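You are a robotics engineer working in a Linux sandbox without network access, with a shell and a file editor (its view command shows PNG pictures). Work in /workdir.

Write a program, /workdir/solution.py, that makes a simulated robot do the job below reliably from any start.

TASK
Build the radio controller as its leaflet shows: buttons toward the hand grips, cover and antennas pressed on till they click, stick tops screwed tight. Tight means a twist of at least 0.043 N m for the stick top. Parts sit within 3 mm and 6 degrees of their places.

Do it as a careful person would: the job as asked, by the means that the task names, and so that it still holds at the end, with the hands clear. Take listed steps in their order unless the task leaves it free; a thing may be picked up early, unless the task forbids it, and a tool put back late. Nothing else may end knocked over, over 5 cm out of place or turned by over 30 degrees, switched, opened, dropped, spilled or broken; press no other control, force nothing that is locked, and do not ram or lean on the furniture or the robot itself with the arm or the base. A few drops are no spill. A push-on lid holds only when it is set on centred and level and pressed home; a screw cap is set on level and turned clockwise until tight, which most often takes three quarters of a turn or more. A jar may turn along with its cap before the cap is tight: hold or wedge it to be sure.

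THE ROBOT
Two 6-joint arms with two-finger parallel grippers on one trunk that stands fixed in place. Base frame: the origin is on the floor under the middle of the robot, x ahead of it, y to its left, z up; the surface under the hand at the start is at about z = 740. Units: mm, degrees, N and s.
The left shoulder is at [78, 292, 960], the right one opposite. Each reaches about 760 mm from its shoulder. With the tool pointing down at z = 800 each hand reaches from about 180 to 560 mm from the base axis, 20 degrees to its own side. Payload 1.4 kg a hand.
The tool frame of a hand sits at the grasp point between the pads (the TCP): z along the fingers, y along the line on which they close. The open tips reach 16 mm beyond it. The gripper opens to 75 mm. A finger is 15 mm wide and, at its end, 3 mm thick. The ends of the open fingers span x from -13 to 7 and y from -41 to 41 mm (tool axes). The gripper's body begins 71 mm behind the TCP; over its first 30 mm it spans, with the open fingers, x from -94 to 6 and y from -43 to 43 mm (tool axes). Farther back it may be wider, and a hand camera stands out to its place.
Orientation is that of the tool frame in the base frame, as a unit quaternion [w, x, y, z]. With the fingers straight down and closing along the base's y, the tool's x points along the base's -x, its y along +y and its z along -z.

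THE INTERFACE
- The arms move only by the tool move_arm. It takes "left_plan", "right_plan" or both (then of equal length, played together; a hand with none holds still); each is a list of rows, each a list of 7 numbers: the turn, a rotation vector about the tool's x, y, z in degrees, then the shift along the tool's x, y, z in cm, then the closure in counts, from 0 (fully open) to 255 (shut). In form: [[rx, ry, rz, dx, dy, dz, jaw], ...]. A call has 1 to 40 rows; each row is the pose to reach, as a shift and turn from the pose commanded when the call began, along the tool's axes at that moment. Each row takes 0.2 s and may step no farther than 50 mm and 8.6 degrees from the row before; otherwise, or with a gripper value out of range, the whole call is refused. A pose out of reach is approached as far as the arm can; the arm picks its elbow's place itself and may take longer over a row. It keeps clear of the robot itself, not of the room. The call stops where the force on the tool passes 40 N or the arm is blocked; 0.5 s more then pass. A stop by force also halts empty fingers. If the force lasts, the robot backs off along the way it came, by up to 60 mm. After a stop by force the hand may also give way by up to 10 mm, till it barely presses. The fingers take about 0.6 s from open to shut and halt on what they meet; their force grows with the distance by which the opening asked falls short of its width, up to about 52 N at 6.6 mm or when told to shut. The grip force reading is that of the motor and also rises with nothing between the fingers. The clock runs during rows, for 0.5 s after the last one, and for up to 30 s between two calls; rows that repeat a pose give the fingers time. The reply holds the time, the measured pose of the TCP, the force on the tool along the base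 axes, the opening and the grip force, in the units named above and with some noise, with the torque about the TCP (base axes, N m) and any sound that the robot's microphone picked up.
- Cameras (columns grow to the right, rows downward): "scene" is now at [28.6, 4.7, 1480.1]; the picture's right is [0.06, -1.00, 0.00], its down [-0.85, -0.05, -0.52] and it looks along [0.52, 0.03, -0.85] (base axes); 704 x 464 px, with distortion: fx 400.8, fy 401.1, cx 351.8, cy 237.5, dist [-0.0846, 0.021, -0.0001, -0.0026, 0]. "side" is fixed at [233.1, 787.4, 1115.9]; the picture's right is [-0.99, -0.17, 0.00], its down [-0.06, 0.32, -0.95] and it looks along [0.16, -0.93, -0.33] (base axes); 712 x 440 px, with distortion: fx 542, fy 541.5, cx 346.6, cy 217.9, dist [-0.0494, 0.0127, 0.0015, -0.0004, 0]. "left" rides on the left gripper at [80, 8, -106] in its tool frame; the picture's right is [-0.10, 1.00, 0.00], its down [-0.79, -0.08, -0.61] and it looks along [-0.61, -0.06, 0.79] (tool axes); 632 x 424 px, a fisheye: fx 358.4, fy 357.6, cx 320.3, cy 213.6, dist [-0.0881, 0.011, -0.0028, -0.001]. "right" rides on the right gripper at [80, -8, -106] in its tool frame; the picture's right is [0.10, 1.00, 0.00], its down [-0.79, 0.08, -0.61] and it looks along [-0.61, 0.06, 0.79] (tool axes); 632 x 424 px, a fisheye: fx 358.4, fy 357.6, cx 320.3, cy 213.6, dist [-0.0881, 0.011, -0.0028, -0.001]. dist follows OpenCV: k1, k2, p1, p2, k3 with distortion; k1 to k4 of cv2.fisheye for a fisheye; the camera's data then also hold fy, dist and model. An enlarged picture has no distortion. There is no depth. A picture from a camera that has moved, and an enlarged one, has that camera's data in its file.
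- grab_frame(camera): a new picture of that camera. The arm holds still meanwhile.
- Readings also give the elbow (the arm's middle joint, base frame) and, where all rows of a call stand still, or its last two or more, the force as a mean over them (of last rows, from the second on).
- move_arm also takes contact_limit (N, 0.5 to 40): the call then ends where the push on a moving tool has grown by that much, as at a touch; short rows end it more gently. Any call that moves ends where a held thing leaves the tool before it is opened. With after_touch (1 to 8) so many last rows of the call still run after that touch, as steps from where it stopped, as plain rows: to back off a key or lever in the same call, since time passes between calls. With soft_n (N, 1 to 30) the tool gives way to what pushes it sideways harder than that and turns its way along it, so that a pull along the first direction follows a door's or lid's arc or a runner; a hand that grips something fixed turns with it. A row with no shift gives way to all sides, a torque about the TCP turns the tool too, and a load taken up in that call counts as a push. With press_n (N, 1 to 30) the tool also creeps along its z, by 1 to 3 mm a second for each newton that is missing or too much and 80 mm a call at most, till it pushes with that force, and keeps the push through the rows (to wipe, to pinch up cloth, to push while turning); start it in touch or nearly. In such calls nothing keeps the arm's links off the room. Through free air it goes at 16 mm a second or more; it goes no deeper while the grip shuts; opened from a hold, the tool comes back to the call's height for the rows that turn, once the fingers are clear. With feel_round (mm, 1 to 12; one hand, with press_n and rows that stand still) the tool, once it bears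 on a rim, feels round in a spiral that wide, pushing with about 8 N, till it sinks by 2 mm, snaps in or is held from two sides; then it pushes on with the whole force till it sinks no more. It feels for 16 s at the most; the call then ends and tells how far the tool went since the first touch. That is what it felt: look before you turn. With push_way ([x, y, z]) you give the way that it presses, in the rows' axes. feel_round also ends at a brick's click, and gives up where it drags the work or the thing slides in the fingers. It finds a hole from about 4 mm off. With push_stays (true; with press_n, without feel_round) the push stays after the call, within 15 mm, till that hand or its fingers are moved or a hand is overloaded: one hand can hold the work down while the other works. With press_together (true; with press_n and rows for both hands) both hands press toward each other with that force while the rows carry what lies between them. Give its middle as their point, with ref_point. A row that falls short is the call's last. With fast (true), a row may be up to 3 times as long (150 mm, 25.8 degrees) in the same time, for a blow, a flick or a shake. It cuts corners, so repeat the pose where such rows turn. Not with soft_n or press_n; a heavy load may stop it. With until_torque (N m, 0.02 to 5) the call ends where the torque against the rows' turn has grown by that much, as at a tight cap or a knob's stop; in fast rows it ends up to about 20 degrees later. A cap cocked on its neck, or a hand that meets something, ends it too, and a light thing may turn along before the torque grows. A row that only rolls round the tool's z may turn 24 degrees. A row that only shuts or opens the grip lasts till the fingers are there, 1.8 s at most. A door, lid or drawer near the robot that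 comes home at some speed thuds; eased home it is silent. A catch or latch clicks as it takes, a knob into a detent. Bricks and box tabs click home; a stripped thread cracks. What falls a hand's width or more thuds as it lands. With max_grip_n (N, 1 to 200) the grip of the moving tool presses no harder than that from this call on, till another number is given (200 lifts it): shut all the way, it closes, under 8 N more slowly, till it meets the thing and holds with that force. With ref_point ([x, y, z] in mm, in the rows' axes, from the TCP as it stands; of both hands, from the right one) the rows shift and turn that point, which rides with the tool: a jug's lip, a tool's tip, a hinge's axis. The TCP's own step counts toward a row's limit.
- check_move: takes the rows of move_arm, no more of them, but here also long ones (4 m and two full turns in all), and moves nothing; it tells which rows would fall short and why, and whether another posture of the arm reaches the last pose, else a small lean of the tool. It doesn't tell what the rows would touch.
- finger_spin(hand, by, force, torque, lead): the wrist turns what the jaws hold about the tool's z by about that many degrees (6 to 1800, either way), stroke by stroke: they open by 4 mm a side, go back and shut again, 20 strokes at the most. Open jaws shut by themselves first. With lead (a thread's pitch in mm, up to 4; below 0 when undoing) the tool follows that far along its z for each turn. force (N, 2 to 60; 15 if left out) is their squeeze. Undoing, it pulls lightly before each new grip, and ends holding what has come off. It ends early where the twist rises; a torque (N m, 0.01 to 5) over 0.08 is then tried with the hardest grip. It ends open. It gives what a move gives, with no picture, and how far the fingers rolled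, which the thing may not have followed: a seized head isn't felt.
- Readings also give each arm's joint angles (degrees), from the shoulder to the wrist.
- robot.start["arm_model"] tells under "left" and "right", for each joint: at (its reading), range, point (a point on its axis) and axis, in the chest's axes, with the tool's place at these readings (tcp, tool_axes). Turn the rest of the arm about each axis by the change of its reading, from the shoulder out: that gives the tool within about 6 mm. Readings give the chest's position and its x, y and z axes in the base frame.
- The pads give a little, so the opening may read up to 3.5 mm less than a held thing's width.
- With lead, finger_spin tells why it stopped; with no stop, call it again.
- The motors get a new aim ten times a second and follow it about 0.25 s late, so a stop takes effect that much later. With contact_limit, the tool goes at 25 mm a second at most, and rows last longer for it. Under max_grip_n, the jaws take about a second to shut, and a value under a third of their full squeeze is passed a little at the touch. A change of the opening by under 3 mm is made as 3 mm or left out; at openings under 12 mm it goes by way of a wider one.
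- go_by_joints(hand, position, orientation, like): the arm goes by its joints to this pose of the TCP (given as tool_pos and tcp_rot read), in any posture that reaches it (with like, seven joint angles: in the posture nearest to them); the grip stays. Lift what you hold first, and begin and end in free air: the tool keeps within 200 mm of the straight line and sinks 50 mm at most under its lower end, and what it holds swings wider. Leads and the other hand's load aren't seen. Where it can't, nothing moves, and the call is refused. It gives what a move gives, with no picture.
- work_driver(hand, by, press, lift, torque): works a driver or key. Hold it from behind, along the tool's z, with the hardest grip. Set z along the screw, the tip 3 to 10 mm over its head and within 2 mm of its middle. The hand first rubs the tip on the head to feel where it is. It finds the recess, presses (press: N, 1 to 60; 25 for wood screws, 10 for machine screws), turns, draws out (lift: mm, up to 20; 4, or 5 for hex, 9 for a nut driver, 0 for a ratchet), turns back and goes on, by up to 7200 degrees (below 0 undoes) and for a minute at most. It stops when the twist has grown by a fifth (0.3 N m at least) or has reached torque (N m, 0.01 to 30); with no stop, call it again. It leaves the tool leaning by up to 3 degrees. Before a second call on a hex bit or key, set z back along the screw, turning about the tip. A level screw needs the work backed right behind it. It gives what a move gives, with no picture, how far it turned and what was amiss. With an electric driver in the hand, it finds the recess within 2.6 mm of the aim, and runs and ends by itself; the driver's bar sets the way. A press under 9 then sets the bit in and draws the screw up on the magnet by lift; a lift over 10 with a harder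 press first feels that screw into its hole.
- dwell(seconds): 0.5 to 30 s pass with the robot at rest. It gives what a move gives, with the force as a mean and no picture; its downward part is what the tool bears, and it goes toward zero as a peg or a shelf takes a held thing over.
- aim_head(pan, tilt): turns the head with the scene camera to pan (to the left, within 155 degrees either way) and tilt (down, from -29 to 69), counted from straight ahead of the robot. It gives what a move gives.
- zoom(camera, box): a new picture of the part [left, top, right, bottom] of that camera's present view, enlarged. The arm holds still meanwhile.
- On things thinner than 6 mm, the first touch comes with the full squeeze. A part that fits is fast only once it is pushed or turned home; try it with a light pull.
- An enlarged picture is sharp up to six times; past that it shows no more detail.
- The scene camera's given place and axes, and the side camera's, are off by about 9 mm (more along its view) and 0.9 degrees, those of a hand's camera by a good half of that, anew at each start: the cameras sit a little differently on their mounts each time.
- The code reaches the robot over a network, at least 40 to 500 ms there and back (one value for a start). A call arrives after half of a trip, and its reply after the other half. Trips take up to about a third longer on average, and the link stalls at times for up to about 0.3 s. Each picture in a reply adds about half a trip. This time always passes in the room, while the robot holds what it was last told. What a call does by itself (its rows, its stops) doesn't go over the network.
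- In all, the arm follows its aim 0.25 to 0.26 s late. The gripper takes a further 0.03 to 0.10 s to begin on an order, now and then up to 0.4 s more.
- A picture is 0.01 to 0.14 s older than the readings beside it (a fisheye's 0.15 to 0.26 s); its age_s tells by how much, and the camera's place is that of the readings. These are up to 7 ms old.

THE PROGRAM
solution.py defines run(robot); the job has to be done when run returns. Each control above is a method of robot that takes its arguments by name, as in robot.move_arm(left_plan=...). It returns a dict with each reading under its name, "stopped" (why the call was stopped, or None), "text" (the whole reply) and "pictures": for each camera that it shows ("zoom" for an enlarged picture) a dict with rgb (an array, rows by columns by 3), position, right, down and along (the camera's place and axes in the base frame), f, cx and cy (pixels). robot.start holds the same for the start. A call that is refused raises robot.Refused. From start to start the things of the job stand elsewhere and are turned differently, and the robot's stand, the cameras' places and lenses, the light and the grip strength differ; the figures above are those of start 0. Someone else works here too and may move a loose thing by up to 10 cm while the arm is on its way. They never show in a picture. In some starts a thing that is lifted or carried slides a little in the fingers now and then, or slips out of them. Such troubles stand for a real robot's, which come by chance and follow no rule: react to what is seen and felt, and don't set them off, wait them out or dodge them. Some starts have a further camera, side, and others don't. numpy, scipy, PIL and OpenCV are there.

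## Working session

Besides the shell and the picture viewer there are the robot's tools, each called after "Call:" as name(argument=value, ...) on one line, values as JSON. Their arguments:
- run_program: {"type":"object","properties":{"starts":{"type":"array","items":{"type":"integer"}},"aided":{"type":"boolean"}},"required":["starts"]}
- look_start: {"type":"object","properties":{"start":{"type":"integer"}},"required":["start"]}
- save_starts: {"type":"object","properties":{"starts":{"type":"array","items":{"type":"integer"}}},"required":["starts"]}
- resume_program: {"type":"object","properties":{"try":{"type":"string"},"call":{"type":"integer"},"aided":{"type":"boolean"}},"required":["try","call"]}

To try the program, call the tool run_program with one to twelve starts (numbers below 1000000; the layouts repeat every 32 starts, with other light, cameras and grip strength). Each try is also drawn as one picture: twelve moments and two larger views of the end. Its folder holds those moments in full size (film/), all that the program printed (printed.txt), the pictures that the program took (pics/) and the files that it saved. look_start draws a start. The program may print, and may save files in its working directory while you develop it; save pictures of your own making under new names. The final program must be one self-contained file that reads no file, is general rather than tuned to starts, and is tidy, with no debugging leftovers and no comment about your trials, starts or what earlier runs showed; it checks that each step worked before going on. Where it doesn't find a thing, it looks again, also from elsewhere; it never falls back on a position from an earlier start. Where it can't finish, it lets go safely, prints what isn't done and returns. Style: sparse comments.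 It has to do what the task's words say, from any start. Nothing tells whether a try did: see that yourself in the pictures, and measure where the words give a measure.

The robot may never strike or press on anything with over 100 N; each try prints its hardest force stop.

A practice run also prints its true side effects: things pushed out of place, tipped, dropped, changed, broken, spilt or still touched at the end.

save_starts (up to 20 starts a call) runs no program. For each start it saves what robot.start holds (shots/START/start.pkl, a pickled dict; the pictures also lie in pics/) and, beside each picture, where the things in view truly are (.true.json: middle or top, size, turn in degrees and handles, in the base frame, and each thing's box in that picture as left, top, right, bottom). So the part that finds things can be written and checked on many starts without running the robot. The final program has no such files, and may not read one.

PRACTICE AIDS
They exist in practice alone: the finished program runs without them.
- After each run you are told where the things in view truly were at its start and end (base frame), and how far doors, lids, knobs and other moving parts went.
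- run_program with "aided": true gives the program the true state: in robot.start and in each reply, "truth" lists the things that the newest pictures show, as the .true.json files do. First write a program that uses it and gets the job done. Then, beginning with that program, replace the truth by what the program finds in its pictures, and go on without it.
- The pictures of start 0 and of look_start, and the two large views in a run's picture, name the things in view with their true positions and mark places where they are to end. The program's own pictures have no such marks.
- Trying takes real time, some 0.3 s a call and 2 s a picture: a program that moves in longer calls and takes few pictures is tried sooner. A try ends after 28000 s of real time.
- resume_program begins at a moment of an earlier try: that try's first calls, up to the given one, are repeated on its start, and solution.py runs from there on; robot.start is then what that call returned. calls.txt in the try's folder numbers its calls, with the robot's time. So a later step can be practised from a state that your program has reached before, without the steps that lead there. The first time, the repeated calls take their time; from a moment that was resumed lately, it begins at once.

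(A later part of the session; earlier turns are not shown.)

```bash
cd /workdir/dev; cat src/g_eyes.py
```

```text
# -------------------------------------------------------------------- eyes

# Colour of the patch that gives a thing away, its least and greatest width, and its height.
TELLS = {'cover': ('teal', 12, 40, 14), 'red': ('red', 20, 62, 16), 'blue': ('blue', 20, 62, 16),
         'battery': ('yellow', 18, 58, 12), 'module': ('orange', 14, 50, 14), 'strip': ('white', 28, 85, 6),
         'antenna': ('black', 14, 36, 45), 'top': ('grey', 7, 26, 9)}
LEAFLET_PLACES = np.array([flat(x, y, np.degrees(np.arctan2(y, x)) - 90 + yaw)[:3] for yaw in range(-42, 43, 6)
                           for x, y in grid(range(260, 780, 20), range(-600, 600, 20))], np.float32)


def distort(lens, pts):
    K = np.array([[lens['f'], 0, lens['cx']], [0, lens.get('fy', lens['f']), lens['cy']], [0, 0, 1]])
    project = cv2.fisheye.projectPoints if lens.get('model') == 'fisheye' else cv2.projectPoints
    dist = np.array(lens.get('dist', np.zeros(5)), float)
    return project(np.array(pts, float).reshape(1, -1, 3), np.zeros(3), np.zeros(3), K, dist)[0].reshape(-1, 2)


def straighten(pic):
    h, w = pic['rgb'].shape[:2]
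    f, w = (0.85 * pic['f'], int(1.3 * w)) if pic.get('model') == 'fisheye' else (pic['f'], w)
    w, h = w // 8 * 8, h // 8 * 8
    u, v = np.meshgrid(np.arange(3.5, w, 8) - w / 2, np.arange(3.5, h, 8) - h / 2)
    where = distort(pic, np.dstack([u, v, np.full_like(u, f)])).reshape(*u.shape, 2)
    where = cv2.resize(where.astype(np.float32), (w, h))
    return dict(rgb=cv2.remap(pic['rgb'], where, None, cv2.INTER_LINEAR), f=f, cx=w / 2, cy=h / 2,
                filled=cv2.remap(np.ones(pic['rgb'].shape[:2], np.uint8), where, None, cv2.INTER_NEAREST))


def white_gains(rgb):
    px = cv2.blur(rgb, (5, 5))[::3, ::3].reshape(-1, 3) + 1.0
    pale = px[(px.max(1) < 251) & (px.max(1) < 1.12 * px[:, 0]) & (px.min(1) > 0.7 * px.max(1))]
    if len(pale) < 100:
        return np.ones(3)
    white = np.median(pale[pale.min(1) >= np.percentile(pale.min(1), 94)], 0)
    return white.mean() / white


def convincing(fit, edges=0.5, seen=0.13):
    return fit is not None and fit.edges > edges + 0.12 * ramp(fit.colour, 0.5, 0) and fit.seen > seen


def merit(fit):
    return fit.score - 0.4 * ramp(fit.seen, 0.6, 0.2) if convincing(fit, 0.55, 0.25) else 0.0


class Eyes:
    def __init__(self, robot, world):
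        self.robot, self.world, self.lenses = robot, world, robot.start['pictures']
        self.gains = {name: white_gains(pic['rgb']) for name, pic in self.lenses.items()}
        self.leaflet_score, self.mat_seen = 0.7, 0

    def view(self, name, pic):
        return View(pic, self.world.cameras[name], self.gains[name])

    def wide(self, name):
        return self.view(name, straighten(self.robot.grab_frame(camera=name)['pictures'][name]))

    def zoom(self, name, point, radius):
        """An enlarged view of a ball in the room, or None if the camera doesn't face it."""
        lens, c = self.lenses[name], apply(inv(self.world.cameras[name].pose()), point)
        if c[2] < 0.5 * norm(c):
            return None
        size = np.array(lens['rgb'].shape[1::-1])
        across = unit(np.cross(c, (0, 1, 0)))
        rim = c + circle(min(radius, 0.55 * c[2]), n=12) @ np.array([across, np.cross(unit(c), across)])
        uv = distort(lens, rim)
        middle, half = (uv.max(0) + uv.min(0)) / 2, np.maximum(np.ptp(uv, axis=0) / 2, size / 11)
        low, high = np.clip([middle - half, middle + half], 0, size)
        if (high - low < half).any():
            return None
        with contextlib.suppress(self.robot.Refused):
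            return self.view(name, self.robot.zoom(camera=name, box=[int(v) for v in (*low, *high)])['pictures']['zoom'])

    def calibrate(self, hand):
        """Learn where a hand's camera sits from the fingertips in its picture."""
        world, arm = self.world, self.world.arms[hand]
        view, shape = self.zoom(hand, arm.pose()[:3, 3], arm.gap / 2 + 28), fingertips_shape(arm.gap)
        T, S = world.expect(view.camera, arm)
        depths = (-2, -1, 0, 1, 2) if S[1, 1] > 4 else (0,)
        starts = [view.search(shape, frame((0, 0, 5 * k)) @ T, 3 * S[1, 1] ** 0.5 + 1)[1] for k in depths]
        fits = [fit for start in starts if convincing(fit := view.fit(shape, start, T, S))]
        if fits:
            world.observe(view.camera, arm, max(fits, key=lambda fit: fit.edges))
        return bool(fits)

    def occluders(self, view, thing, T):
        """What may hide a thing that has the pose T in the camera's frame."""
        back, middle = inv(view.camera.pose()), apply(T, thing.shape.middle)
        bodies = [(t.shape, T @ t.T if t.parent is thing else back @ t.pose())
                  for t in self.world.things + [self.world.leaflet] if t.found and t is not thing]
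        for arm in self.world.arms.values():
            own = arm is view.camera.parent
            bodies.append((gripper_shape(round(arm.gap, 1), 0.7 if own else 5), back @ arm.pose()))
            bodies += [] if own else [(shape, back @ link) for shape, link in zip(LINKS, arm.links)]
        out = []
        for shape, pose in bodies:
            c = apply(pose, shape.middle)
            if norm(c - middle * np.clip(c @ middle / (middle @ middle), 0, 1)) < shape.radius + thing.shape.radius:
                out.append((shape, pose))
        return out

    def ranked(self, view, thing, starts, reach):
        """The starting poses slid to where they suit the picture, with their scores, the best first."""
        found = [view.search(thing.shape, T, reach, self.occluders(view, thing, T)) for T in starts]
        return sorted(found, key=lambda pair: -pair[0])

    def match(self, view, thing, starts, reach, spread, prior=None):
        shape = thing.shape
        if reach > 3:
            found = self.ranked(view, thing, starts, reach)
            starts = [T for score, T in found[:3] if score > 0.85 * found[0][0]]
        fits = [view.fit(shape, T, T if prior is None else prior, spread, self.occluders(view, thing, T),
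                         1.6 + 0.04 * shape.radius) for T in starts]
        return max(filter(None, fits), key=lambda fit: fit.score, default=None)

    def measure(self, view, thing, extra=0.0):
        T, S = self.world.expect(view.camera, thing)
        S, shape = S + extra, thing.shape
        step = np.degrees(6 / shape.radius)
        n = int(min(2.5 * S[5, 5] ** 0.5, shape.period / 2) / step + 0.5)
        starts = [T @ flat(0, 0, step * k, 0) for k in range(-n, n + 1)]
        return self.match(view, thing, starts, 2.5 * np.trace(S[:3, :3]) ** 0.5, S, T)

    def shows(self, view, thing):
        T = self.world.relative(view.camera, thing)[0]
        return view.features(thing.shape, T, self.occluders(view, thing, T))[4]

    def track(self, view, thing, may_shift=True):
        """Fit a thing where it is expected, or else a little off that place."""
        world, mover = self.world, thing.parent if thing.fixed else thing
        if view is None or not thing.found:
            return None
        fit = self.measure(view, thing)
        if may_shift and (not convincing(fit, 0.62) or world.surprise(view.camera, thing, fit) > 30):
            play = ((3, 0.7, 3), (1.5, 6, 1.5)) if isinstance(thing.parent, Arm) else ((5, 5, 0.3), (0.3, 0.3, 5))
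            extra, M = spread_in(mover.T, *play), carry(inv(mover.pose()) @ thing.pose())
            other = self.measure(view, thing, M @ extra @ M.T)
            if convincing(other, 0.55, 0.35) and (fit is None or other.score > fit.score + 0.06
                                                  or world.surprise(view.camera, thing, fit) > 30):
                fit = other
                world.loosen(mover, extra)
        if not convincing(fit) or world.surprise(view.camera, thing, fit) > 60:
            return None
        world.observe(view.camera, thing, fit)
        return fit

    def on_table(self, view, colour, least, most, height):
        C, out = view.camera.pose(), []
        for ray, angle in view.patches(colour):
            ray = C[:3, :3] @ ray
            distance = (C[2, 3] - TABLE - height) / max(-ray[2], 1e-3)
            p = C[:3, 3] + distance * ray
            if least < distance * angle ** 0.5 < most and p[0] > 100 and min(norm(p - b) for b in BASE.values()) < 900 \
                    and all(norm(p - q) > 9 for _, q in out):
                out.append((angle, p))
        return [p for _, p in sorted(out, key=lambda found: -found[0])]

    def hints(self, view, thing):
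        """Places on the mat, as poses, where a view suggests that a thing may be."""
        if thing.kind == 'shell':
            red, blue, teal, orange = (self.on_table(view, colour, 12, 62, 28 if colour in ('teal', 'orange') else 12)
                                       for colour in ('red', 'blue', 'teal', 'orange'))
            places = [flat(*(a + b)[:2] / 2, bearing(b - a)) for a in red for b in blue if 68 < norm(b - a) < 118]
            places += [flat(*a[:2], bearing(b - a) - 90) @ frame((0, -8, 0))
                       for a in teal for b in orange if 25 < norm(b - a) < 45]
        else:
            places = [flat(*p[:2]) for p in self.on_table(view, *TELLS[thing.kind])]
        if thing.kind == 'antenna' and self.world.strip.found:
            places = [self.world.strip.pose() @ frame((x, 0, STRIP_TOP)) for x in (-27, 27)] + places
        taken = [t for t in self.world.things if t.found and {t.kind, thing.kind} != {'strip', 'antenna'}]
        back, eye, out = inv(view.camera.pose()), view.camera.pose()[:3, 3], []
        for T in places:
            ring = apply(back @ T, at_height(circle(norm(thing.shape.size[:2]) / 2 + 14, n=24), 0))
            around = 1 if T[2, 3] > TABLE + 4 else view.read(view.colour('mat'), ring).mean()
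            if around > 0.25 and not any(t.hides(eye, apply(T, (0, 0, 4)))
                                         or t.kind == thing.kind and norm((t.pose() - T)[:2, 3]) < 14 for t in taken):
                out.append((-around, T))
        return [T for _, T in sorted(out, key=lambda found: found[0])[:4]]

    def identify(self, view, thing, place):
        """Test whether a thing stands about there, and if so enter it in the world."""
        world, shape, before = self.world, thing.shape, (thing.T, thing.placed)
        step = min(15.0, np.degrees(13 / shape.radius))
        yaws = (-12, -6, 0, 6, 12) if thing.kind == 'shell' else np.arange(0, max(shape.period, 1), step)
        if thing.kind == 'antenna' and not (world.strip.found and norm((world.strip.pose() - place)[:2, 3]) > 55):
            place = flat(*place[:2, 3], 0, TABLE + STRIP_TOP)
        world.stand(thing, place, 60, 60)
        T, S = world.expect(view.camera, thing)
        ranges = (-0.08, 0, 0.08) if S[3, 3] + S[4, 4] > 3 else (0,)
        starts = [frame(k * T[:3, 3]) @ T @ flat(0, 0, yaw, 0) for k in ranges for yaw in yaws]
        fit = self.match(view, thing, starts, 6 + 0.2 * shape.radius, S)
        if convincing(fit, 0.55, 0.5) and fit.score > 0.9 and fit.colour > 0.2:
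            pose = view.camera.pose() @ fit.T
            world.stand(thing, flat(*pose[:2, 3], yaw_of(pose), place[2, 3]), 60, 60)
            if world.surprise(view.camera, thing, fit) < 40:
                world.observe(view.camera, thing, fit)
                return True
        (thing.T, thing.placed), thing.found = before, False
        return False

    def any_pose(self, view, thing, point, reach):
        """The best fit of a thing near a point, on its foot or its side, level or perched on something else."""
        shape, back = thing.shape, inv(view.camera.pose())
        perched = self.world.nearest([np.r_[point[:2], TABLE + 5]]) < shape.radius + reach
        step = min(15.0, np.degrees(8 / shape.radius))
        leans = grid((-16, 0, 16), (-16, 0, 16)) if perched else [(0, 0)]
        fits = []
        for rest, period in ((np.eye(4), max(shape.period, 1)), (shape.lying, 360 * (thing.kind != 'cover'))):
            height = TABLE + apply(rest, shape.middle)[2] + 12 * perched
            middle = apply(back, point) * (view.camera.pose()[2, 3] - height) / (view.camera.pose()[2, 3] - point[2])
            starts = [frame(middle, (back @ flat(0, 0, yaw) @ rest)[:3, :3]) @ frame(-shape.middle)
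                      for yaw in np.arange(0, period, step)]
            for _, T in self.ranked(view, thing, starts, reach)[:3]:
                middle = apply(T, shape.middle)
                starts = [frame(middle + depth * unit(middle), turn(back[:3, :2] @ lean) @ T[:3, :3]) @ frame(-shape.middle)
                          for lean in leans for depth in ((-16, 0, 14) if perched and middle[2] < 400 else (0,))]
                spread = spread_in(inv(back) @ T, (30, 30, 10), (15, 15, 30))
                if fit := self.match(view, thing, starts, 8, spread):
                    fits.append(self.match(view, thing, [fit.T], 0, spread) or fit)
        return max(fits, key=merit, default=None)

    def find_fallen(self, name, view, thing):
        """Seek a thing in any pose: where it was last, and at patches of its colour near there."""
        shape, last, eye = thing.shape, thing.middle(), view.camera.pose()
        (colour, least, most, _), known = TELLS[thing.kind], [t for t in self.world.things if t.found]
        spots = [p for p in self.on_table(view, colour, 0.7 * least, 1.3 * most, 15) if 15 < norm((p - last)[:2]) < 300]
        spots.sort(key=lambda p: norm(p - last) + 200 * any(t.hides(eye[:3, 3], p) for t in known))
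        fits = []
        for point, reach in [(np.r_[last[:2], min(last[2], TABLE + 25)], 30)] + [(p, 14) for p in spots[:3]]:
            close = self.zoom(name, point, shape.radius + reach + 4)
            fit = close and self.any_pose(close, thing, point, reach)
            if merit(fit) > 1.05 and not any(t.kind == thing.kind and t.hides(eye[:3, 3], apply(eye, 1.2 * apply(fit.T, shape.middle)))
                                             for t in known):
                fits.append(fit)
        if fits:
            self.enter_fallen(view, thing, max(fits, key=merit))

    def enter_fallen(self, view, thing, fit):
        """Enter a thing as resting on the mat if the fit and its neighbours allow that, or else as perched on them."""
        world, shape, eye, before = self.world, thing.shape, view.camera.pose(), (thing.T, thing.placed)
        rest, play = (shape.lying, LYING) if lean_of(eye @ fit.T) > 48 else (np.eye(4), STANDING)
        if rest is shape.lying and not shape.period:
            fit = fit.turned(bearing((eye @ fit.T)[2]) - 90)
        pose, rim = eye @ fit.T, shape.edges[::3, :3]
        sight = apply(pose, shape.middle) - eye[:3, 3]
        spot = eye[:3, 3] + sight * (TABLE + apply(rest, shape.middle)[2] - eye[2, 3]) / sight[2]
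        level = flat(*spot[:2], yaw_of(pose @ inv(rest))) @ rest
        choices = [(level, play)] * int(world.nearest(apply(level, rim)) > -3)
        if world.nearest(apply(pose, rim)) < 12 and -8 < shape.heights(pose).min() - TABLE < 50:
            choices.append((pose, PERCHED))
        for T, play in choices:
            world.stand(thing, T, 60, 60, play)
            if world.surprise(view.camera, thing, fit) < 20:
                world.observe(view.camera, thing, fit)
                if play is PERCHED and world.shell.shape.box_distance(apply(inv(world.shell.pose()) @ T, rim)).min() < 8:
                    world.attach(thing, world.shell)
                return
        (thing.T, thing.placed), thing.found = before, False

    def find_leaflet(self, view):
        world, leaflet = self.world, self.world.leaflet
        back, scores = inv(view.camera.pose()).astype(np.float32), 0
        contrast = cv2.blur(view.colour('white') - view.colour('mat'), (5, 5))
        for sign, spots in zip((1, -1), leaflet.shape.spots.values()):
            pts = np.swapaxes(LEAFLET_PLACES @ np.c_[spots[:, :3], np.ones(len(spots))].T.astype(np.float32), 1, 2)
            scores += sign * view.read(contrast, pts @ back[:3, :3].T + back[:3, 3]).mean(1)
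        if scores.max() > self.leaflet_score:
            self.leaflet_score = scores.max()
            best = LEAFLET_PLACES[scores.argmax()]
            world.stand(leaflet, flat(*best[:2, 3], yaw_of(best)), 12, 3)
            self.track(view, leaflet)

    def seems_gone(self, view, thing):
        """Whether the mat shows where the thing should be."""
        T = self.world.relative(view.camera, thing)[0]
        spots = np.vstack(list(view.features(thing.shape, T, self.occluders(view, thing, T))[3].values()))
        return len(spots) > 3 and view.read(view.colour('mat'), apply(T, spots)).mean() > 0.3

    def scan(self, name, landmarks=()):
        """Look over all that a camera sees: check the things that are known and seek the others."""
        world, view = self.world, self.wide(name)
        for thing in world.things:
            if thing.found and thing.parent is world.room and self.shows(view, thing) > 0.6 \
                    and (thing in landmarks or self.seems_gone(view, thing)):
                close = self.zoom(name, thing.middle(), 1.3 * thing.shape.radius + 14)
                if close and not self.track(close, thing) and self.seems_gone(close, thing):
                    world.lose(thing)
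        for thing in world.things:
            if thing.astray and not thing.found:
                self.find_fallen(name, view, thing)
            for place in [] if thing.found else self.hints(view, thing):
                close = self.zoom(name, apply(place, thing.shape.middle), 1.15 * thing.shape.radius + 14)
                if close and self.identify(close, thing, place):
                    break
        if landmarks and name == 'scene':
            self.find_leaflet(view)
        if name == 'scene':
            self.mat_seen = np.maximum(self.mat_seen, cv2.erode(view.colour('mat'), np.ones((3, 3), np.uint8)))
            world.lay_mat(view.read(self.mat_seen, apply(inv(view.camera.pose()), TABLE_SPOTS)) > 0.8)
```

```bash
cd /workdir/dev; cat src/h_space.py src/i_motion.py
```

```text
# -------------------------------------------------------------- free space

# Points of the gripper, each with the distance that the controller keeps between it and the robot's base plate.
GUARD = np.array([(x, y, z, 36) for x in (-89, -42, 5) for y in (-62, -31, 0, 31, 62) for z in (-69, -55)]
                 + [(-6, s * (36 - z / 4.6), z, 48) for s in (-1, 1) for z in (13, -9, -31, -53)] + [(90, 0, -120, 54)])
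# Ways to bend a path, in degrees round the arm's base and in mm away from it.
DETOURS = ((0, 0), (0, -70), (0, 60), (12, -30), (-12, -30), (0, -150))


def other(hand):
    return HANDS[hand == 'left']


def lookout(hand, inward, radius, tilt=0, z=1000):
    azimuth = inward if hand == 'right' else -inward
    return tool_down(np.r_[(BASE[hand] + radius * turn((0, 0, azimuth))[:, 0])[:2], z], azimuth, tilt)


def lookout_over(hand, point):
    way = (point - BASE[hand])[:2]
    return lookout(hand, bearing(way) * (1 if hand == 'right' else -1), np.clip(norm(way) - 80, 260, 450), 0, 900)


def berth(world, hand):
    """Where an idle hand waits: as far to its own side as is known to be free."""
    space, skin = Space(world, hand), gripper_skin(hand, 45)
    poses = [lookout(hand, inward, 220, 0, 970) for inward in range(-15, 31, 5)]
    return next((T for T in poses if space.wall_room(space.swept(T, skin)) > 12), poses[-1])


class Space:
    """What one hand has to keep clear of, with the other hand where it is or at the pose `idle`."""

    def __init__(self, world, hand, without=(), idle=None):
        self.hand, self.arm = hand, world.arms[hand]
        self.things = [(t.shape, t.pose(), 0 if t.built or t is world.shell else 2.5) for t in world.things
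                       if t.placed and t not in without and not isinstance(t.parent, Arm)]
        self.rods = np.array([(*apply(T, (0, 0, z)), 5 + 2 * margin) for shape, T, margin in self.things
                              for z in np.arange(shape.size[2] - 4, 30, -8)]).reshape(-1, 4)
        links = chain(other(hand), solve_arm(other(hand), world.arms[other(hand)].pose() if idle is None else idle)[0])
        self.tall = [(world.leaflet.shape, world.leaflet.pose(), 14 + 3 * world.bumps)] * world.leaflet.placed
        known = [world.mat, world.open_air] + [b[:2] + circle(150, 50, 0, 12) for b in BASE.values()]
        known += [T[:2, 3] + circle(34, n=12) for _, T, _ in self.things + self.tall]
        known += [t.middle()[:2] + circle(30, n=12) for t in without]
        self.tall += [(gripper_shape(75, 18), links[-1], 30), (LINKS[2], links[2], 25), (LINKS[3], links[3], 30)]
        self.walls = ConvexHull(np.vstack(known)).equations + [0, 0, 6 * world.bumps]

    def swept(self, T, skin):
        """Points of the hand and the wrist for a tool pose."""
        return np.vstack([apply(T, skin), apply(chain(self.hand, solve_arm(self.hand, T)[0])[3], WRIST_SKIN)])

    def wall_room(self, pts):
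        return -(pts[:, :2] @ self.walls[:, :2].T + self.walls[:, 2]).max()

    def rod_room(self, T, gap):
        """The hand's distance from thin upright things, which could slip between the points of its skin."""
        return (gripper_shape(round(gap), 0).distance(apply(inv(T), self.rods[:, :3])) - self.rods[:, 3]).min(initial=60)

    def room(self, pts, bodies):
        least = min(2 * (pts[:, 2].min() - TABLE), self.wall_room(pts), 30)
        for shape, T, margin in bodies:
            near = pts[norm(pts[:, :2] - apply(T, shape.middle)[:2]) < shape.radius + margin + max(least, 0)]
            if len(near):
                least = min(least, shape.distance(apply(inv(T), near)).min() - margin)
        return least

    def passes_over(self, pts, height):
        pts = pts[pts[:, 2] < TABLE + 110 + height] - height * UP
        return not len(pts) or pts[:, 2].min() > TABLE and all(
            shape.box_distance(apply(inv(T), pts)).min() > 8 for shape, T, _ in self.things)

    def strain(self, T):
        """0 for a pose in easy reach, up to about 1 at the arm's limits, infinite beyond."""
        a, spare = self.arm.joints_for(T)
        slack, room = min((a - JOINT_LOW).min(), (JOINT_HIGH - a).min()), 30
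        if spare < Arm.SPARE or slack < 0:
            return np.inf
        if T[0, 3] < 345:
            pts = apply(chain(self.hand, a)[-1], GUARD[:, :3])
            plate = np.hypot(np.maximum(pts[:, 0] - 130, 0), np.maximum(np.abs(pts[:, 2] - 826) - 24, 0))
            room = min((plate - GUARD[:, 3]).min(), norm((pts[-1] - BASE[self.hand])[:2]) - 86)
        return np.inf if room < 2 else ramp(spare, 30, 3) ** 2 + ramp(slack, 8, 0) ** 2 + ramp(room, 12, 2) ** 2

    def eased(self, T):
        """The pose itself, or a near one that is within reach and clear of the base plate."""
        T = self.arm.within_reach(T)
        shifts = (0, 5, 10, 16, 24, 34) if T[0, 3] < 300 else ()
        return next((P for dx in shifts if self.strain(P := frame((dx, 0, 0)) @ T) < np.inf), T)

    def polar(self, T):
        a, wrist = solve_arm(self.hand, T)[0], apply(T, -WRIST_TO_TCP) - BASE[self.hand]
        return np.array([a[0], norm(wrist[:2]), T[2, 3], a[1:4].sum(), a[4], a[5]])

    def from_polar(self, u):
        R = turn((0, 0, u[0])) @ turn((0, u[3], 0)) @ turn((u[4], 0, 0)) @ turn((0, 0, u[5])) @ FLIP
        wrist = BASE[self.hand] + u[1] * turn((0, 0, u[0]))[:, 0]
        return self.eased(frame(np.r_[(wrist + R @ WRIST_TO_TCP)[:2], u[2]], R))

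    def route(self, goal, skin, gap):
        """Tool poses that lead up, across and down to the goal, as low as is safe; None if there is no way."""
        first, last = self.polar(self.arm.pose()), self.polar(goal)
        count = 3 + int(np.abs((last - first) / (2.2, 18, 40, 5, 5, 7)).max())
        share, steps = np.linspace(0, 1, count), np.arange(count)
        ends = [self.room(self.swept(T, skin), self.tall) for T in (self.arm.pose(), goal)]
        if ends[1] < -12:
            return None
        for (lift, give, gain), height in grid(((16, 1, 4), (9, 8, 0)), np.arange(min(first[2], last[2]), 1090, 15)):
            needs = np.minimum(np.minimum(ends[0] + gain * steps, ends[1] + gain * steps[::-1]), 3) - give
            for detour in DETOURS:
                us = first + share[:, None] * (last - first)
                us[:, :2] += np.outer(np.sqrt(4 * share * (1 - share)), detour)
                us[:, 2] = np.maximum(us[:, 2], height)
                path = []
                for u, need in zip(us, needs):
                    path.append(self.from_polar(u))
                    pts = self.swept(path[-1], skin)
                    if self.strain(path[-1]) == np.inf or self.room(pts, self.tall) < need \
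                            or not self.passes_over(pts, lift) or self.rod_room(raised(path[-1], -lift), gap) < 0:
                        break
                else:
                    return path + [goal]
                if len(path) in (1, count):
                    break
        return None


# ------------------------------------------------------------------ motion

# How far a joint's aim has to lead it before it moves, in degrees.
BAND = np.array([0.14, 0.35, 0.31, 0.24, 0.19, 0.19])
# N m for each degree between a joint and its aim.
STIFFNESS = np.array([1.3, 1.25, 1.25, 0.27, 0.27, 0.27])


class Trouble(Exception):
    """Something went wrong that another try may mend."""


class Stuck(Exception):
    """The job can't be finished."""


class Motion:
    """Moves the tools to true poses, keeping track of what the joints were last told."""

    def __init__(self, robot, world):
        self.robot, self.world = robot, world
        self.aim = {hand: arm.joints for hand, arm in world.arms.items()}
        self.jaw = {hand: 0 for hand in HANDS}
        self.clicks = 0

    def play(self, hand, aims, gap=None, free=True, **options):
        arm, back = self.world.arms[hand], inv(chain(hand, self.aim[hand])[-1])
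        if gap is not None:
            self.jaw[hand] = int(np.clip(round(255 * (1 - gap / 75)), 0, 255))
        steps = [back @ chain(hand, a)[-1] for a in aims]
        rows = [[*map(float, turn_of(D)), *map(float, D[:3, 3] / 10), self.jaw[hand]] for D in steps]
        try:
            before, reply = arm.joints, self.robot.move_arm(**{hand + '_plan': rows}, **options)
        except self.robot.Refused as refusal:
            raise Trouble(f'a move of the {hand} arm was refused: {refusal}')
        arm.read(reply)
        self.world.shake(arm, (0.95 if free else 0.5) * np.exp(-np.abs(arm.joints - before).sum() / 40))
        self.clicks += 'snap' in reply['text'] or 'click' in reply['text']
        self.world.bumps += 'leant on' in reply['text']
        self.aim[hand] = aims[-1]
        if reply['stopped'] or 'out of reach' in reply['text']:
            self.aim[hand] = arm.joints
            raise Trouble(f"{hand} arm: {str(reply['stopped'] or 'out of reach').split(';')[0]}")
        if free:
            # In free air, what the joints miss beyond their friction is the load's weight or an error of the aim.
            miss = arm.joints - functools.reduce(lambda a, aim: np.clip(a, aim - BAND, aim + BAND), aims, before)
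            if np.abs(miss).max() > 4.5 or 'leant on' in reply['text']:
                raise Trouble(f'the {hand} arm is held back by something')
            self.aim[hand] = aims[-1] + 0.2 * miss / max(1, np.abs(miss).max())
        return reply

    def settle(self, hand):
        """Wait till the arm has stopped swinging."""
        arm = self.world.arms[hand]
        for _ in range(5):
            before = arm.joints
            self.play(hand, [self.aim[hand]])
            if np.abs(arm.joints - before).max() < 0.45:
                break

    def relax(self, hand):
        self.play(hand, np.linspace(self.aim[hand], self.world.arms[hand].joints, 6)[1:], free=False)

    def leads(self, hand, joints):
        """Aims that make the joints follow a path in spite of their friction."""
        last, side, aims = self.world.arms[hand].joints, 0, []
        for a in joints:
            side, last = np.clip(side + (a - last) / 0.07, -1, 1), a
            aims.append(a + side * BAND)
        return aims

    def steps(self, hand, poses, pace):
        """Joint angles for rows through the poses, eased at both ends, at up to `pace` mm a row."""
        arm = self.world.arms[hand]
        poses = [arm.pose()] + [arm.within_reach(T) for T in poses]
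        lengths = [max(d / pace, angle / 7.5, 1e-6) for d, angle in map(gap_between, poses, poses[1:])]
        marks = np.r_[0, np.cumsum(lengths)]
        n = int(np.ceil(marks[-1] + (1.7 if marks[-1] * pace > 15 else 0)))
        speed = np.minimum(np.minimum(np.arange(n) + 1.3, n - np.arange(n) - 0.2) / 2.6, 1)
        at = np.interp(np.cumsum(speed) / speed.sum() * marks[-1], marks, np.arange(len(poses)))
        return [arm.joints_for(blend(poses[k], poses[k + 1], s - k))[0]
                for s, k in zip(at, np.minimum(at.astype(int), len(poses) - 2))]

    def follow(self, hand, poses, pace=12.0, gap=None, free=True):
        aims = self.leads(hand, self.steps(hand, poses, pace))
        for k in range(0, len(aims), 40):
            self.play(hand, aims[k:k + 40], gap, free)

    def travel(self, hand, goal, gap=None):
        arm, held, space = self.world.arms[hand], self.world.held(hand), Space(self.world, hand)
        goal, widest = space.eased(goal), max(arm.gap, gap or 0)
        skin = gripper_skin(hand, widest)[::2]
        path = space.route(goal, np.vstack([skin, apply(held.T, held.shape.skin())]) if held else skin, widest)
        if path is None:
            raise Trouble(f'the {hand} arm has no clear way')
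        self.follow(hand, path, 25 if held else 34, gap)
        self.settle(hand)
        if gap_between(arm.pose(), goal)[0] > 16:
            raise Trouble(f'the {hand} arm falls short of its goal')

    def rise(self, hand, height):
        space = Space(self.world, hand)
        self.follow(hand, [space.eased(raised(space.arm.pose(), h)) for h in np.linspace(0, height, 5)[1:]], 9)

    def grip(self, hand, gap, force=200):
        return self.play(hand, [self.aim[hand]] * (2 if force == 200 else 5), gap, free=False, max_grip_n=force)

    def twist(self, hand, point):
        """Torque in N m that the tool feels about the vertical through a point."""
        reply = self.play(hand, [self.aim[hand]] * 8, free=False)
        lever = (self.world.arms[hand].pose()[:3, 3] - point) / 1000
        return reply[hand + '_moment'][2] + np.cross(lever, reply[hand + '_force'])[2]

    def press(self, hand, point, force, rows=4):
        """Bear straight down at a point, by aiming each joint as far beyond its place as that force takes."""
        arm = self.world.arms[hand]
        T = arm.pose()
        lever = (carry(inv(T) @ frame(point)) @ arm.levers(arm.links))[2]
        lead = -np.degrees(lever) / 1000 * force / STIFFNESS
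        aim = arm.joints + lead + np.clip(lead, -BAND, BAND) * 0.7
        return self.play(hand, np.linspace(self.aim[hand], aim, rows + 1)[1:], free=False)
```

```bash
cd /workdir/dev; cat src/j_plan.py
```

```text
# ---------------------------------------------------------------- planning

# Sides to pinch as (heading, width), heights for the fingers' lowest point, and how high the pinched wall is.
HOLDS = {'red': ([(0, 40)], (12.5,), 22), 'blue': ([(0, 40)], (12.5,), 22),
         'battery': ([(0, 30), (90, 46)], (12.3,), 20.6), 'module': ([(0, 14), (90, 44)], (13.5, 17), 25.7),
         'cover': ([(0, 58), (180, 58)], (4.5,), 14.2), 'top': ([(0, 15)], (4,), 16.6),
         'antenna': ([(0, 13.5)], (24, 36, 48), 84)}
# How far from its foot a part is pinched when it lies on its side.
WAISTS = {'red': (13,), 'blue': (13,), 'battery': (13,), 'module': (16,), 'top': (10,), 'antenna': (36, 52), 'cover': ()}
TILTS = (-35, -30, -24, -12, 0, 8, 16, 23, 30, 36, 41, 45, 48, 51, 54, 56, 58, 60)
# How far the hand may lean sideways to fetch a part that it can't get otherwise.
ROLLS = collections.defaultdict(lambda: (0, 14), cover=(0,), antenna=(0,), top=(0, 14, 25, 33))
Way = collections.namedtuple('Way', 'cost take leave final', defaults=(np.inf, None, None, False))
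PAD = np.array([(x, 0, z) for z in np.arange(-12, TIP + 0.1) for x in np.arange(FINGER_EDGE, -30, -1)
                if x > np.interp(-z, -FINGER[:, 0], FINGER[:, 1])])


class Grasp:
    """A tool pose in a part's frame. One with `slack` is askew or off centre, and only fit to fetch the part."""

    def __init__(self, heading, width, low, wall, tilt, spot=(0, 0), skew=0, slack=0, rest=np.eye(4), roll=0):
        T = flat(0, 0, heading + skew, 0) @ frame(R=turn((roll, 0, 0))) @ tool_down((0, 0, 0), 0, tilt)
        pad = apply(T, PAD)
        lift = low - pad[:, 2].min()
        touch = pad[pad[:, 2] + lift < min(wall, low + 13)].mean(0)
        self.T = inv(rest) @ frame((*(spot - touch[:2]), lift)) @ T
        self.point = apply(inv(rest), (*spot, touch[2] + lift))
        self.across = (inv(rest) @ flat(0, 0, heading))[:3, 1]
        self.width, self.tilt, self.skew, self.roll, self.slack = width, tilt, skew, roll, slack


def usable(kind, grasps):
    return [g for g in grasps if SHAPES[kind].distance(apply(g.T, BODY_SKIN)).min() > 5]


@functools.cache
def square_grasps(kind):
    sides, lows, wall = HOLDS[kind]
    return usable(kind, [Grasp(*side, low, wall, tilt) for side in sides for low in lows for tilt in TILTS])


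@functools.cache
def lying_grasps(kind):
    shape, width = SHAPES[kind], HOLDS[kind][0][-1][1]
    low = max(shape.size[1] / 2 - 6, 2.5)
    return usable(kind, [Grasp(heading, width, low, shape.size[1], tilt, (0, shape.size[2] / 2 - waist), rest=shape.lying)
                         for heading in (-90, 90) for waist in WAISTS[kind] for tilt in TILTS])


@functools.cache
def rough_grasps(kind, roll):
    (sides, lows, wall), shape, out = HOLDS[kind], SHAPES[kind], []
    if kind == 'cover':
        return [Grasp(heading, 14, 7, wall, tilt, (x, 0), slack=2)
                for heading, x, tilt in grid((-90, 90), (-66.5, 66.5), (-20, -10, 0, 10, 20))]
    for (heading, width), tilt in grid(sides, TILTS):
        low = wall - 7 if tilt > 50 and kind != 'antenna' else lows[-1]
        low = wall / 2 if roll and shape.period else low
        length, ahead = shape.size[:2].sum() - width, turn((0, 0, heading))[:2, 0]
        skews = [s for s in range(-42, 43, 14) if np.tan(np.radians(abs(s))) <= length / width * bool(shape.period)]
        for skew, shift in grid(skews, {0, 7 - length / 2, length / 2 - 7} if shape.period else (-1.5,)):
            slack = width * np.cos(np.radians(skew)) + min(length, 34) * np.sin(np.radians(abs(skew))) - width + 1
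            out += [Grasp(heading, width, low, wall, tilt, shift * ahead, skew, slack + roll / 7, roll=r) for r in {-roll, roll}]
    return usable(kind, out)


class Hold:
    """A grasp by one hand of a part at `pose`, whose frame is turned by `twist`, with `spare` mm to open the fingers."""

    def __init__(self, cost, hand, grasp, pose=None, twist=None, spare=0):
        self.cost, self.hand, self.grasp, self.pose, self.twist, self.spare = cost, hand, grasp, pose, twist, spare

    def tool(self):
        return self.pose @ self.twist @ self.grasp.T

    def opening(self):
        return self.grasp.width + self.grasp.slack + self.spare


def cheapest(holds, count):
    """For each hand the cheapest holds that can be had."""
    holds = sorted((h for h in holds if h.cost < np.inf), key=lambda h: h.cost)
    kept = {h for hand in HANDS for h in [k for k in holds if k.hand == hand][:count]}
    return [h for h in holds if h in kept]


def easiest(ways):
    return min([Way(), *ways], key=lambda way: way.cost)


class Planner:
    def __init__(self, world, part, without=()):
        self.world, self.part, self.shape = world, part, part.shape
        self.spaces = {hand: Space(world, hand, (part, *without), berth(world, other(hand))) for hand in HANDS}
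        self.twists = [flat(0, 0, yaw, 0) for yaw in range(0, 360, self.shape.period or 15)]
        self.toll = 2.0 if part.kind == 'antenna' else 1.5

    def bad_luck(self, hand, T):
        return sum(np.exp(-norm(np.divide(gap_between(T, tool), (30, 20))) ** 2)
                   for unlucky, tool in self.part.mishaps if unlucky == hand)

    def crowding(self, hand, T, gap):
        space = self.spaces[hand]
        pts = space.swept(T, gripper_skin(hand, gap))
        room = min(space.room(np.vstack([pts, pts[::2] + 45 * UP]), space.things + space.tall), space.rod_room(T, gap) / 2)
        return np.inf if room < -0.3 else 1.5 * ramp(room, 8, 0) ** 3

    def blindness(self, hand, T, pose):
        """The share of the part that tall things hide from the hand's camera."""
        eye = apply(T, self.world.cameras[hand].T[:3, 3])
        pts = apply(pose, self.shape.middle) + np.outer(np.linspace(-0.5, 0.5, 5) * self.shape.size[1], T[:3, 1])
        return np.mean(sum(shape.hides(apply(inv(P), eye), apply(inv(P), pts)) for shape, P, _ in self.spaces[hand].things
                           if shape.size[2] > 50) > 0)

    def hold(self, hand, grasp, pose, twists=None):
        """The easiest way for a hand to have that grasp at that pose."""
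        space, best = self.spaces[hand], Hold(np.inf, hand, grasp)
        for twist in twists or self.twists:
            T = pose @ twist @ grasp.T
            if T[2, 2] > -0.4 or abs(T[2, 1]) > 0.6:
                continue
            cost = space.strain(T) + ((180 - lean_of(T)) / 45) ** 2 + (4 * T[2, 1]) ** 2 + lean_of(twist) / 15 \
                + grasp.point[2] / 150 + (1.5 + (grasp.skew / 35) ** 2) * bool(grasp.slack)
            if cost < best.cost:
                cost += 0.3 * space.strain(space.eased(raised(T, 20))) + 0.7 * self.bad_luck(hand, T)
            for spare, toll in ((10, 0), (3.5, 1)):
                if cost + toll < best.cost:
                    total = cost + toll + self.crowding(hand, T, grasp.width + grasp.slack + spare)
                    if total < best.cost and (total := total + 4 * self.blindness(hand, T, pose)) < best.cost:
                        best = Hold(total, hand, grasp, pose, twist, spare)
        return best

    def holds(self, grasps, pose):
        return [self.hold(hand, grasp, pose) for hand, grasp in grid(HANDS, grasps)]

    def free_spots(self, rest, yaws, count=16):
        """Poses on the mat with room to set the part down."""
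        space = self.spaces['left']
        things, radius = space.things + space.tall[:-3], norm(apply(rest, self.shape.skin())[:, :2]).max()
        rim = ConvexHull(np.vstack([self.world.mat, [T[:2, 3] for _, T, _ in things]])).equations
        spots = TABLE_SPOTS[(TABLE_SPOTS[:, :2] @ rim[:, :2].T + rim[:, 2]).max(1) < -26 - radius / 2]

        def room(pts):
            return np.min([shape.distance(apply(inv(T), at_height(pts[:, :2], TABLE + 3))) for shape, T, _ in things], 0)
        far = np.array([norm(spots[:, :2] - b[:2]) for b in BASE.values()])
        plenty = 130 if self.part.kind == 'antenna' else 50
        worth = np.minimum(room(spots) - radius, plenty) - 0.4 * (far.max(0) - 470).clip(0) - (far.min(0) - 480).clip(0)
        chosen = []
        for spot in spots[np.argsort(-worth + (290 - spots[:, 0]).clip(0))]:
            if len(chosen) < count and all(norm(spot - near) > 35 for near in chosen):
                chosen.append(spot)
        places = [flat(*spot[:2], yaw) @ rest for spot, yaw in grid(chosen, yaws)]
        return [T for T in places if room(apply(T, self.shape.edges[::3, :3])).min() > 10]

    def upright_spots(self, count=16):
        return self.free_spots(np.eye(4), range(0, self.shape.period or 1, 30), count)

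    def stood_up(self, hold, place):
        """The hold with which a part is left standing at a place, if need be tipped on an edge so that it falls upright."""
        if self.part.kind == 'antenna' or hold.grasp.T[2, 2] < -0.9:
            return self.hold(hold.hand, hold.grasp, place)
        axis = hold.grasp.across
        edge = np.cross(axis, UP) * self.shape.size / 2
        tips = [frame(s * edge, turn(s * angle * axis)) @ frame(-s * edge)
                for s, angle in grid((-1, 1), (8, 15) if self.part.lies() else (4,) * (hold.grasp.tilt > 50))]
        return self.hold(hold.hand, hold.grasp, place, [twist @ tip for tip, twist in grid([np.eye(4)] + tips, self.twists)])

    def stopover(self, takes, places, onward):
        """The best way to put the part at one of the places, so that one of the holds `onward` can be had there."""
        ways = []
        for place in places if takes and onward else []:
            rest = min(h.cost + self.hold(h.hand, h.grasp, place).cost for h in onward)
            for take in takes if rest < np.inf else []:
                stop = self.stood_up(take, place) if lean_of(place) < 1 else self.hold(take.hand, take.grasp, place)
                ways.append(Way(take.cost + stop.cost + rest + self.toll, take, stop))
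        return easiest(ways)

    def takes(self):
        kind, pose = self.part.kind, self.part.pose()
        if self.part.lies():
            return self.holds(lying_grasps(kind), pose)
        takes = self.holds(square_grasps(kind), pose)
        for roll in ROLLS[kind]:
            if min(h.cost for h in takes) > 4 + roll / 10:
                takes += self.holds(rough_grasps(kind, roll), pose)
        return takes

    def plan(self, goal, held=None, due=True):
        """The holds at which to take the part and to leave it, at the goal or at a stop on the way."""
        @functools.cache
        def seat(hand, grasp):
            hold = Hold(np.inf, hand, grasp) if grasp.slack else self.hold(hand, grasp, goal)
            if hold.cost < np.inf:
                spare = self.world.arms[hand].joints_for(hold.tool())[1]
                hold.cost += ((180 - lean_of(grasp.T)) / 34) ** 4 + 2 * ramp(spare, 20, 5)
            return hold
        kind, lies = self.part.kind, self.part.lies()
        takes = [held] if held else cheapest(self.takes(), 200)
        direct = easiest(Way(t.cost + seat(t.hand, t.grasp).cost, t, seat(t.hand, t.grasp), True) for t in takes if due)
        seats = cheapest([seat(*way) for way in grid(HANDS, square_grasps(kind))], 2)
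        if not takes or not seats or direct.cost <= takes[0].cost + seats[0].cost + self.toll:
            return direct
        steep = [t for t in takes if t.grasp.T[2, 2] < -0.4]
        way = easiest([direct, self.stopover(cheapest(steep, 6 if lies else 3), self.upright_spots(8 if lies else 16), seats)])
        if lies and not way.take:
            grasps = [g for g in lying_grasps(kind) if g.T[2, 2] < -0.4]
            onward = cheapest([self.stood_up(Hold(0, hand, grasp), place)
                               for hand, grasp, place in grid(HANDS, grasps, self.upright_spots(3))], 4)
            way = self.stopover(cheapest(takes, 2), self.free_spots(self.shape.lying, range(0, 360, 45), 5), onward)
        return way

    def strokes(self):
        """The hold from which a stick top is best turned, and how far it turns clockwise from there."""
        pose, best = flat(*self.part.pose()[:2, 3], 0, self.part.pose()[2, 3]), (np.inf, None, 0)
        for hand, grasp in grid(HANDS, square_grasps('top')):
            costs = []
            for twist in self.twists:
                T = raised(pose, -THREAD) @ twist @ grasp.T
                cost = self.spaces[hand].strain(T) + (grasp.tilt / 60) ** 2
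                costs.append(cost if cost == np.inf else cost + 0.5 * (self.crowding(hand, T, 23) + self.bad_luck(hand, T)))
            for k, n in grid(range(len(costs)), range(2, 15)):
                cost = 14 / n + 0.6 * max(costs[k - i] for i in range(n + 1))
                if cost < best[0]:
                    best = cost, Hold(cost, hand, grasp, pose, self.twists[k], 9), 15 * n
        if best[1] is None:
            raise Trouble('no way to turn the stick top')
        return best[1:]
```

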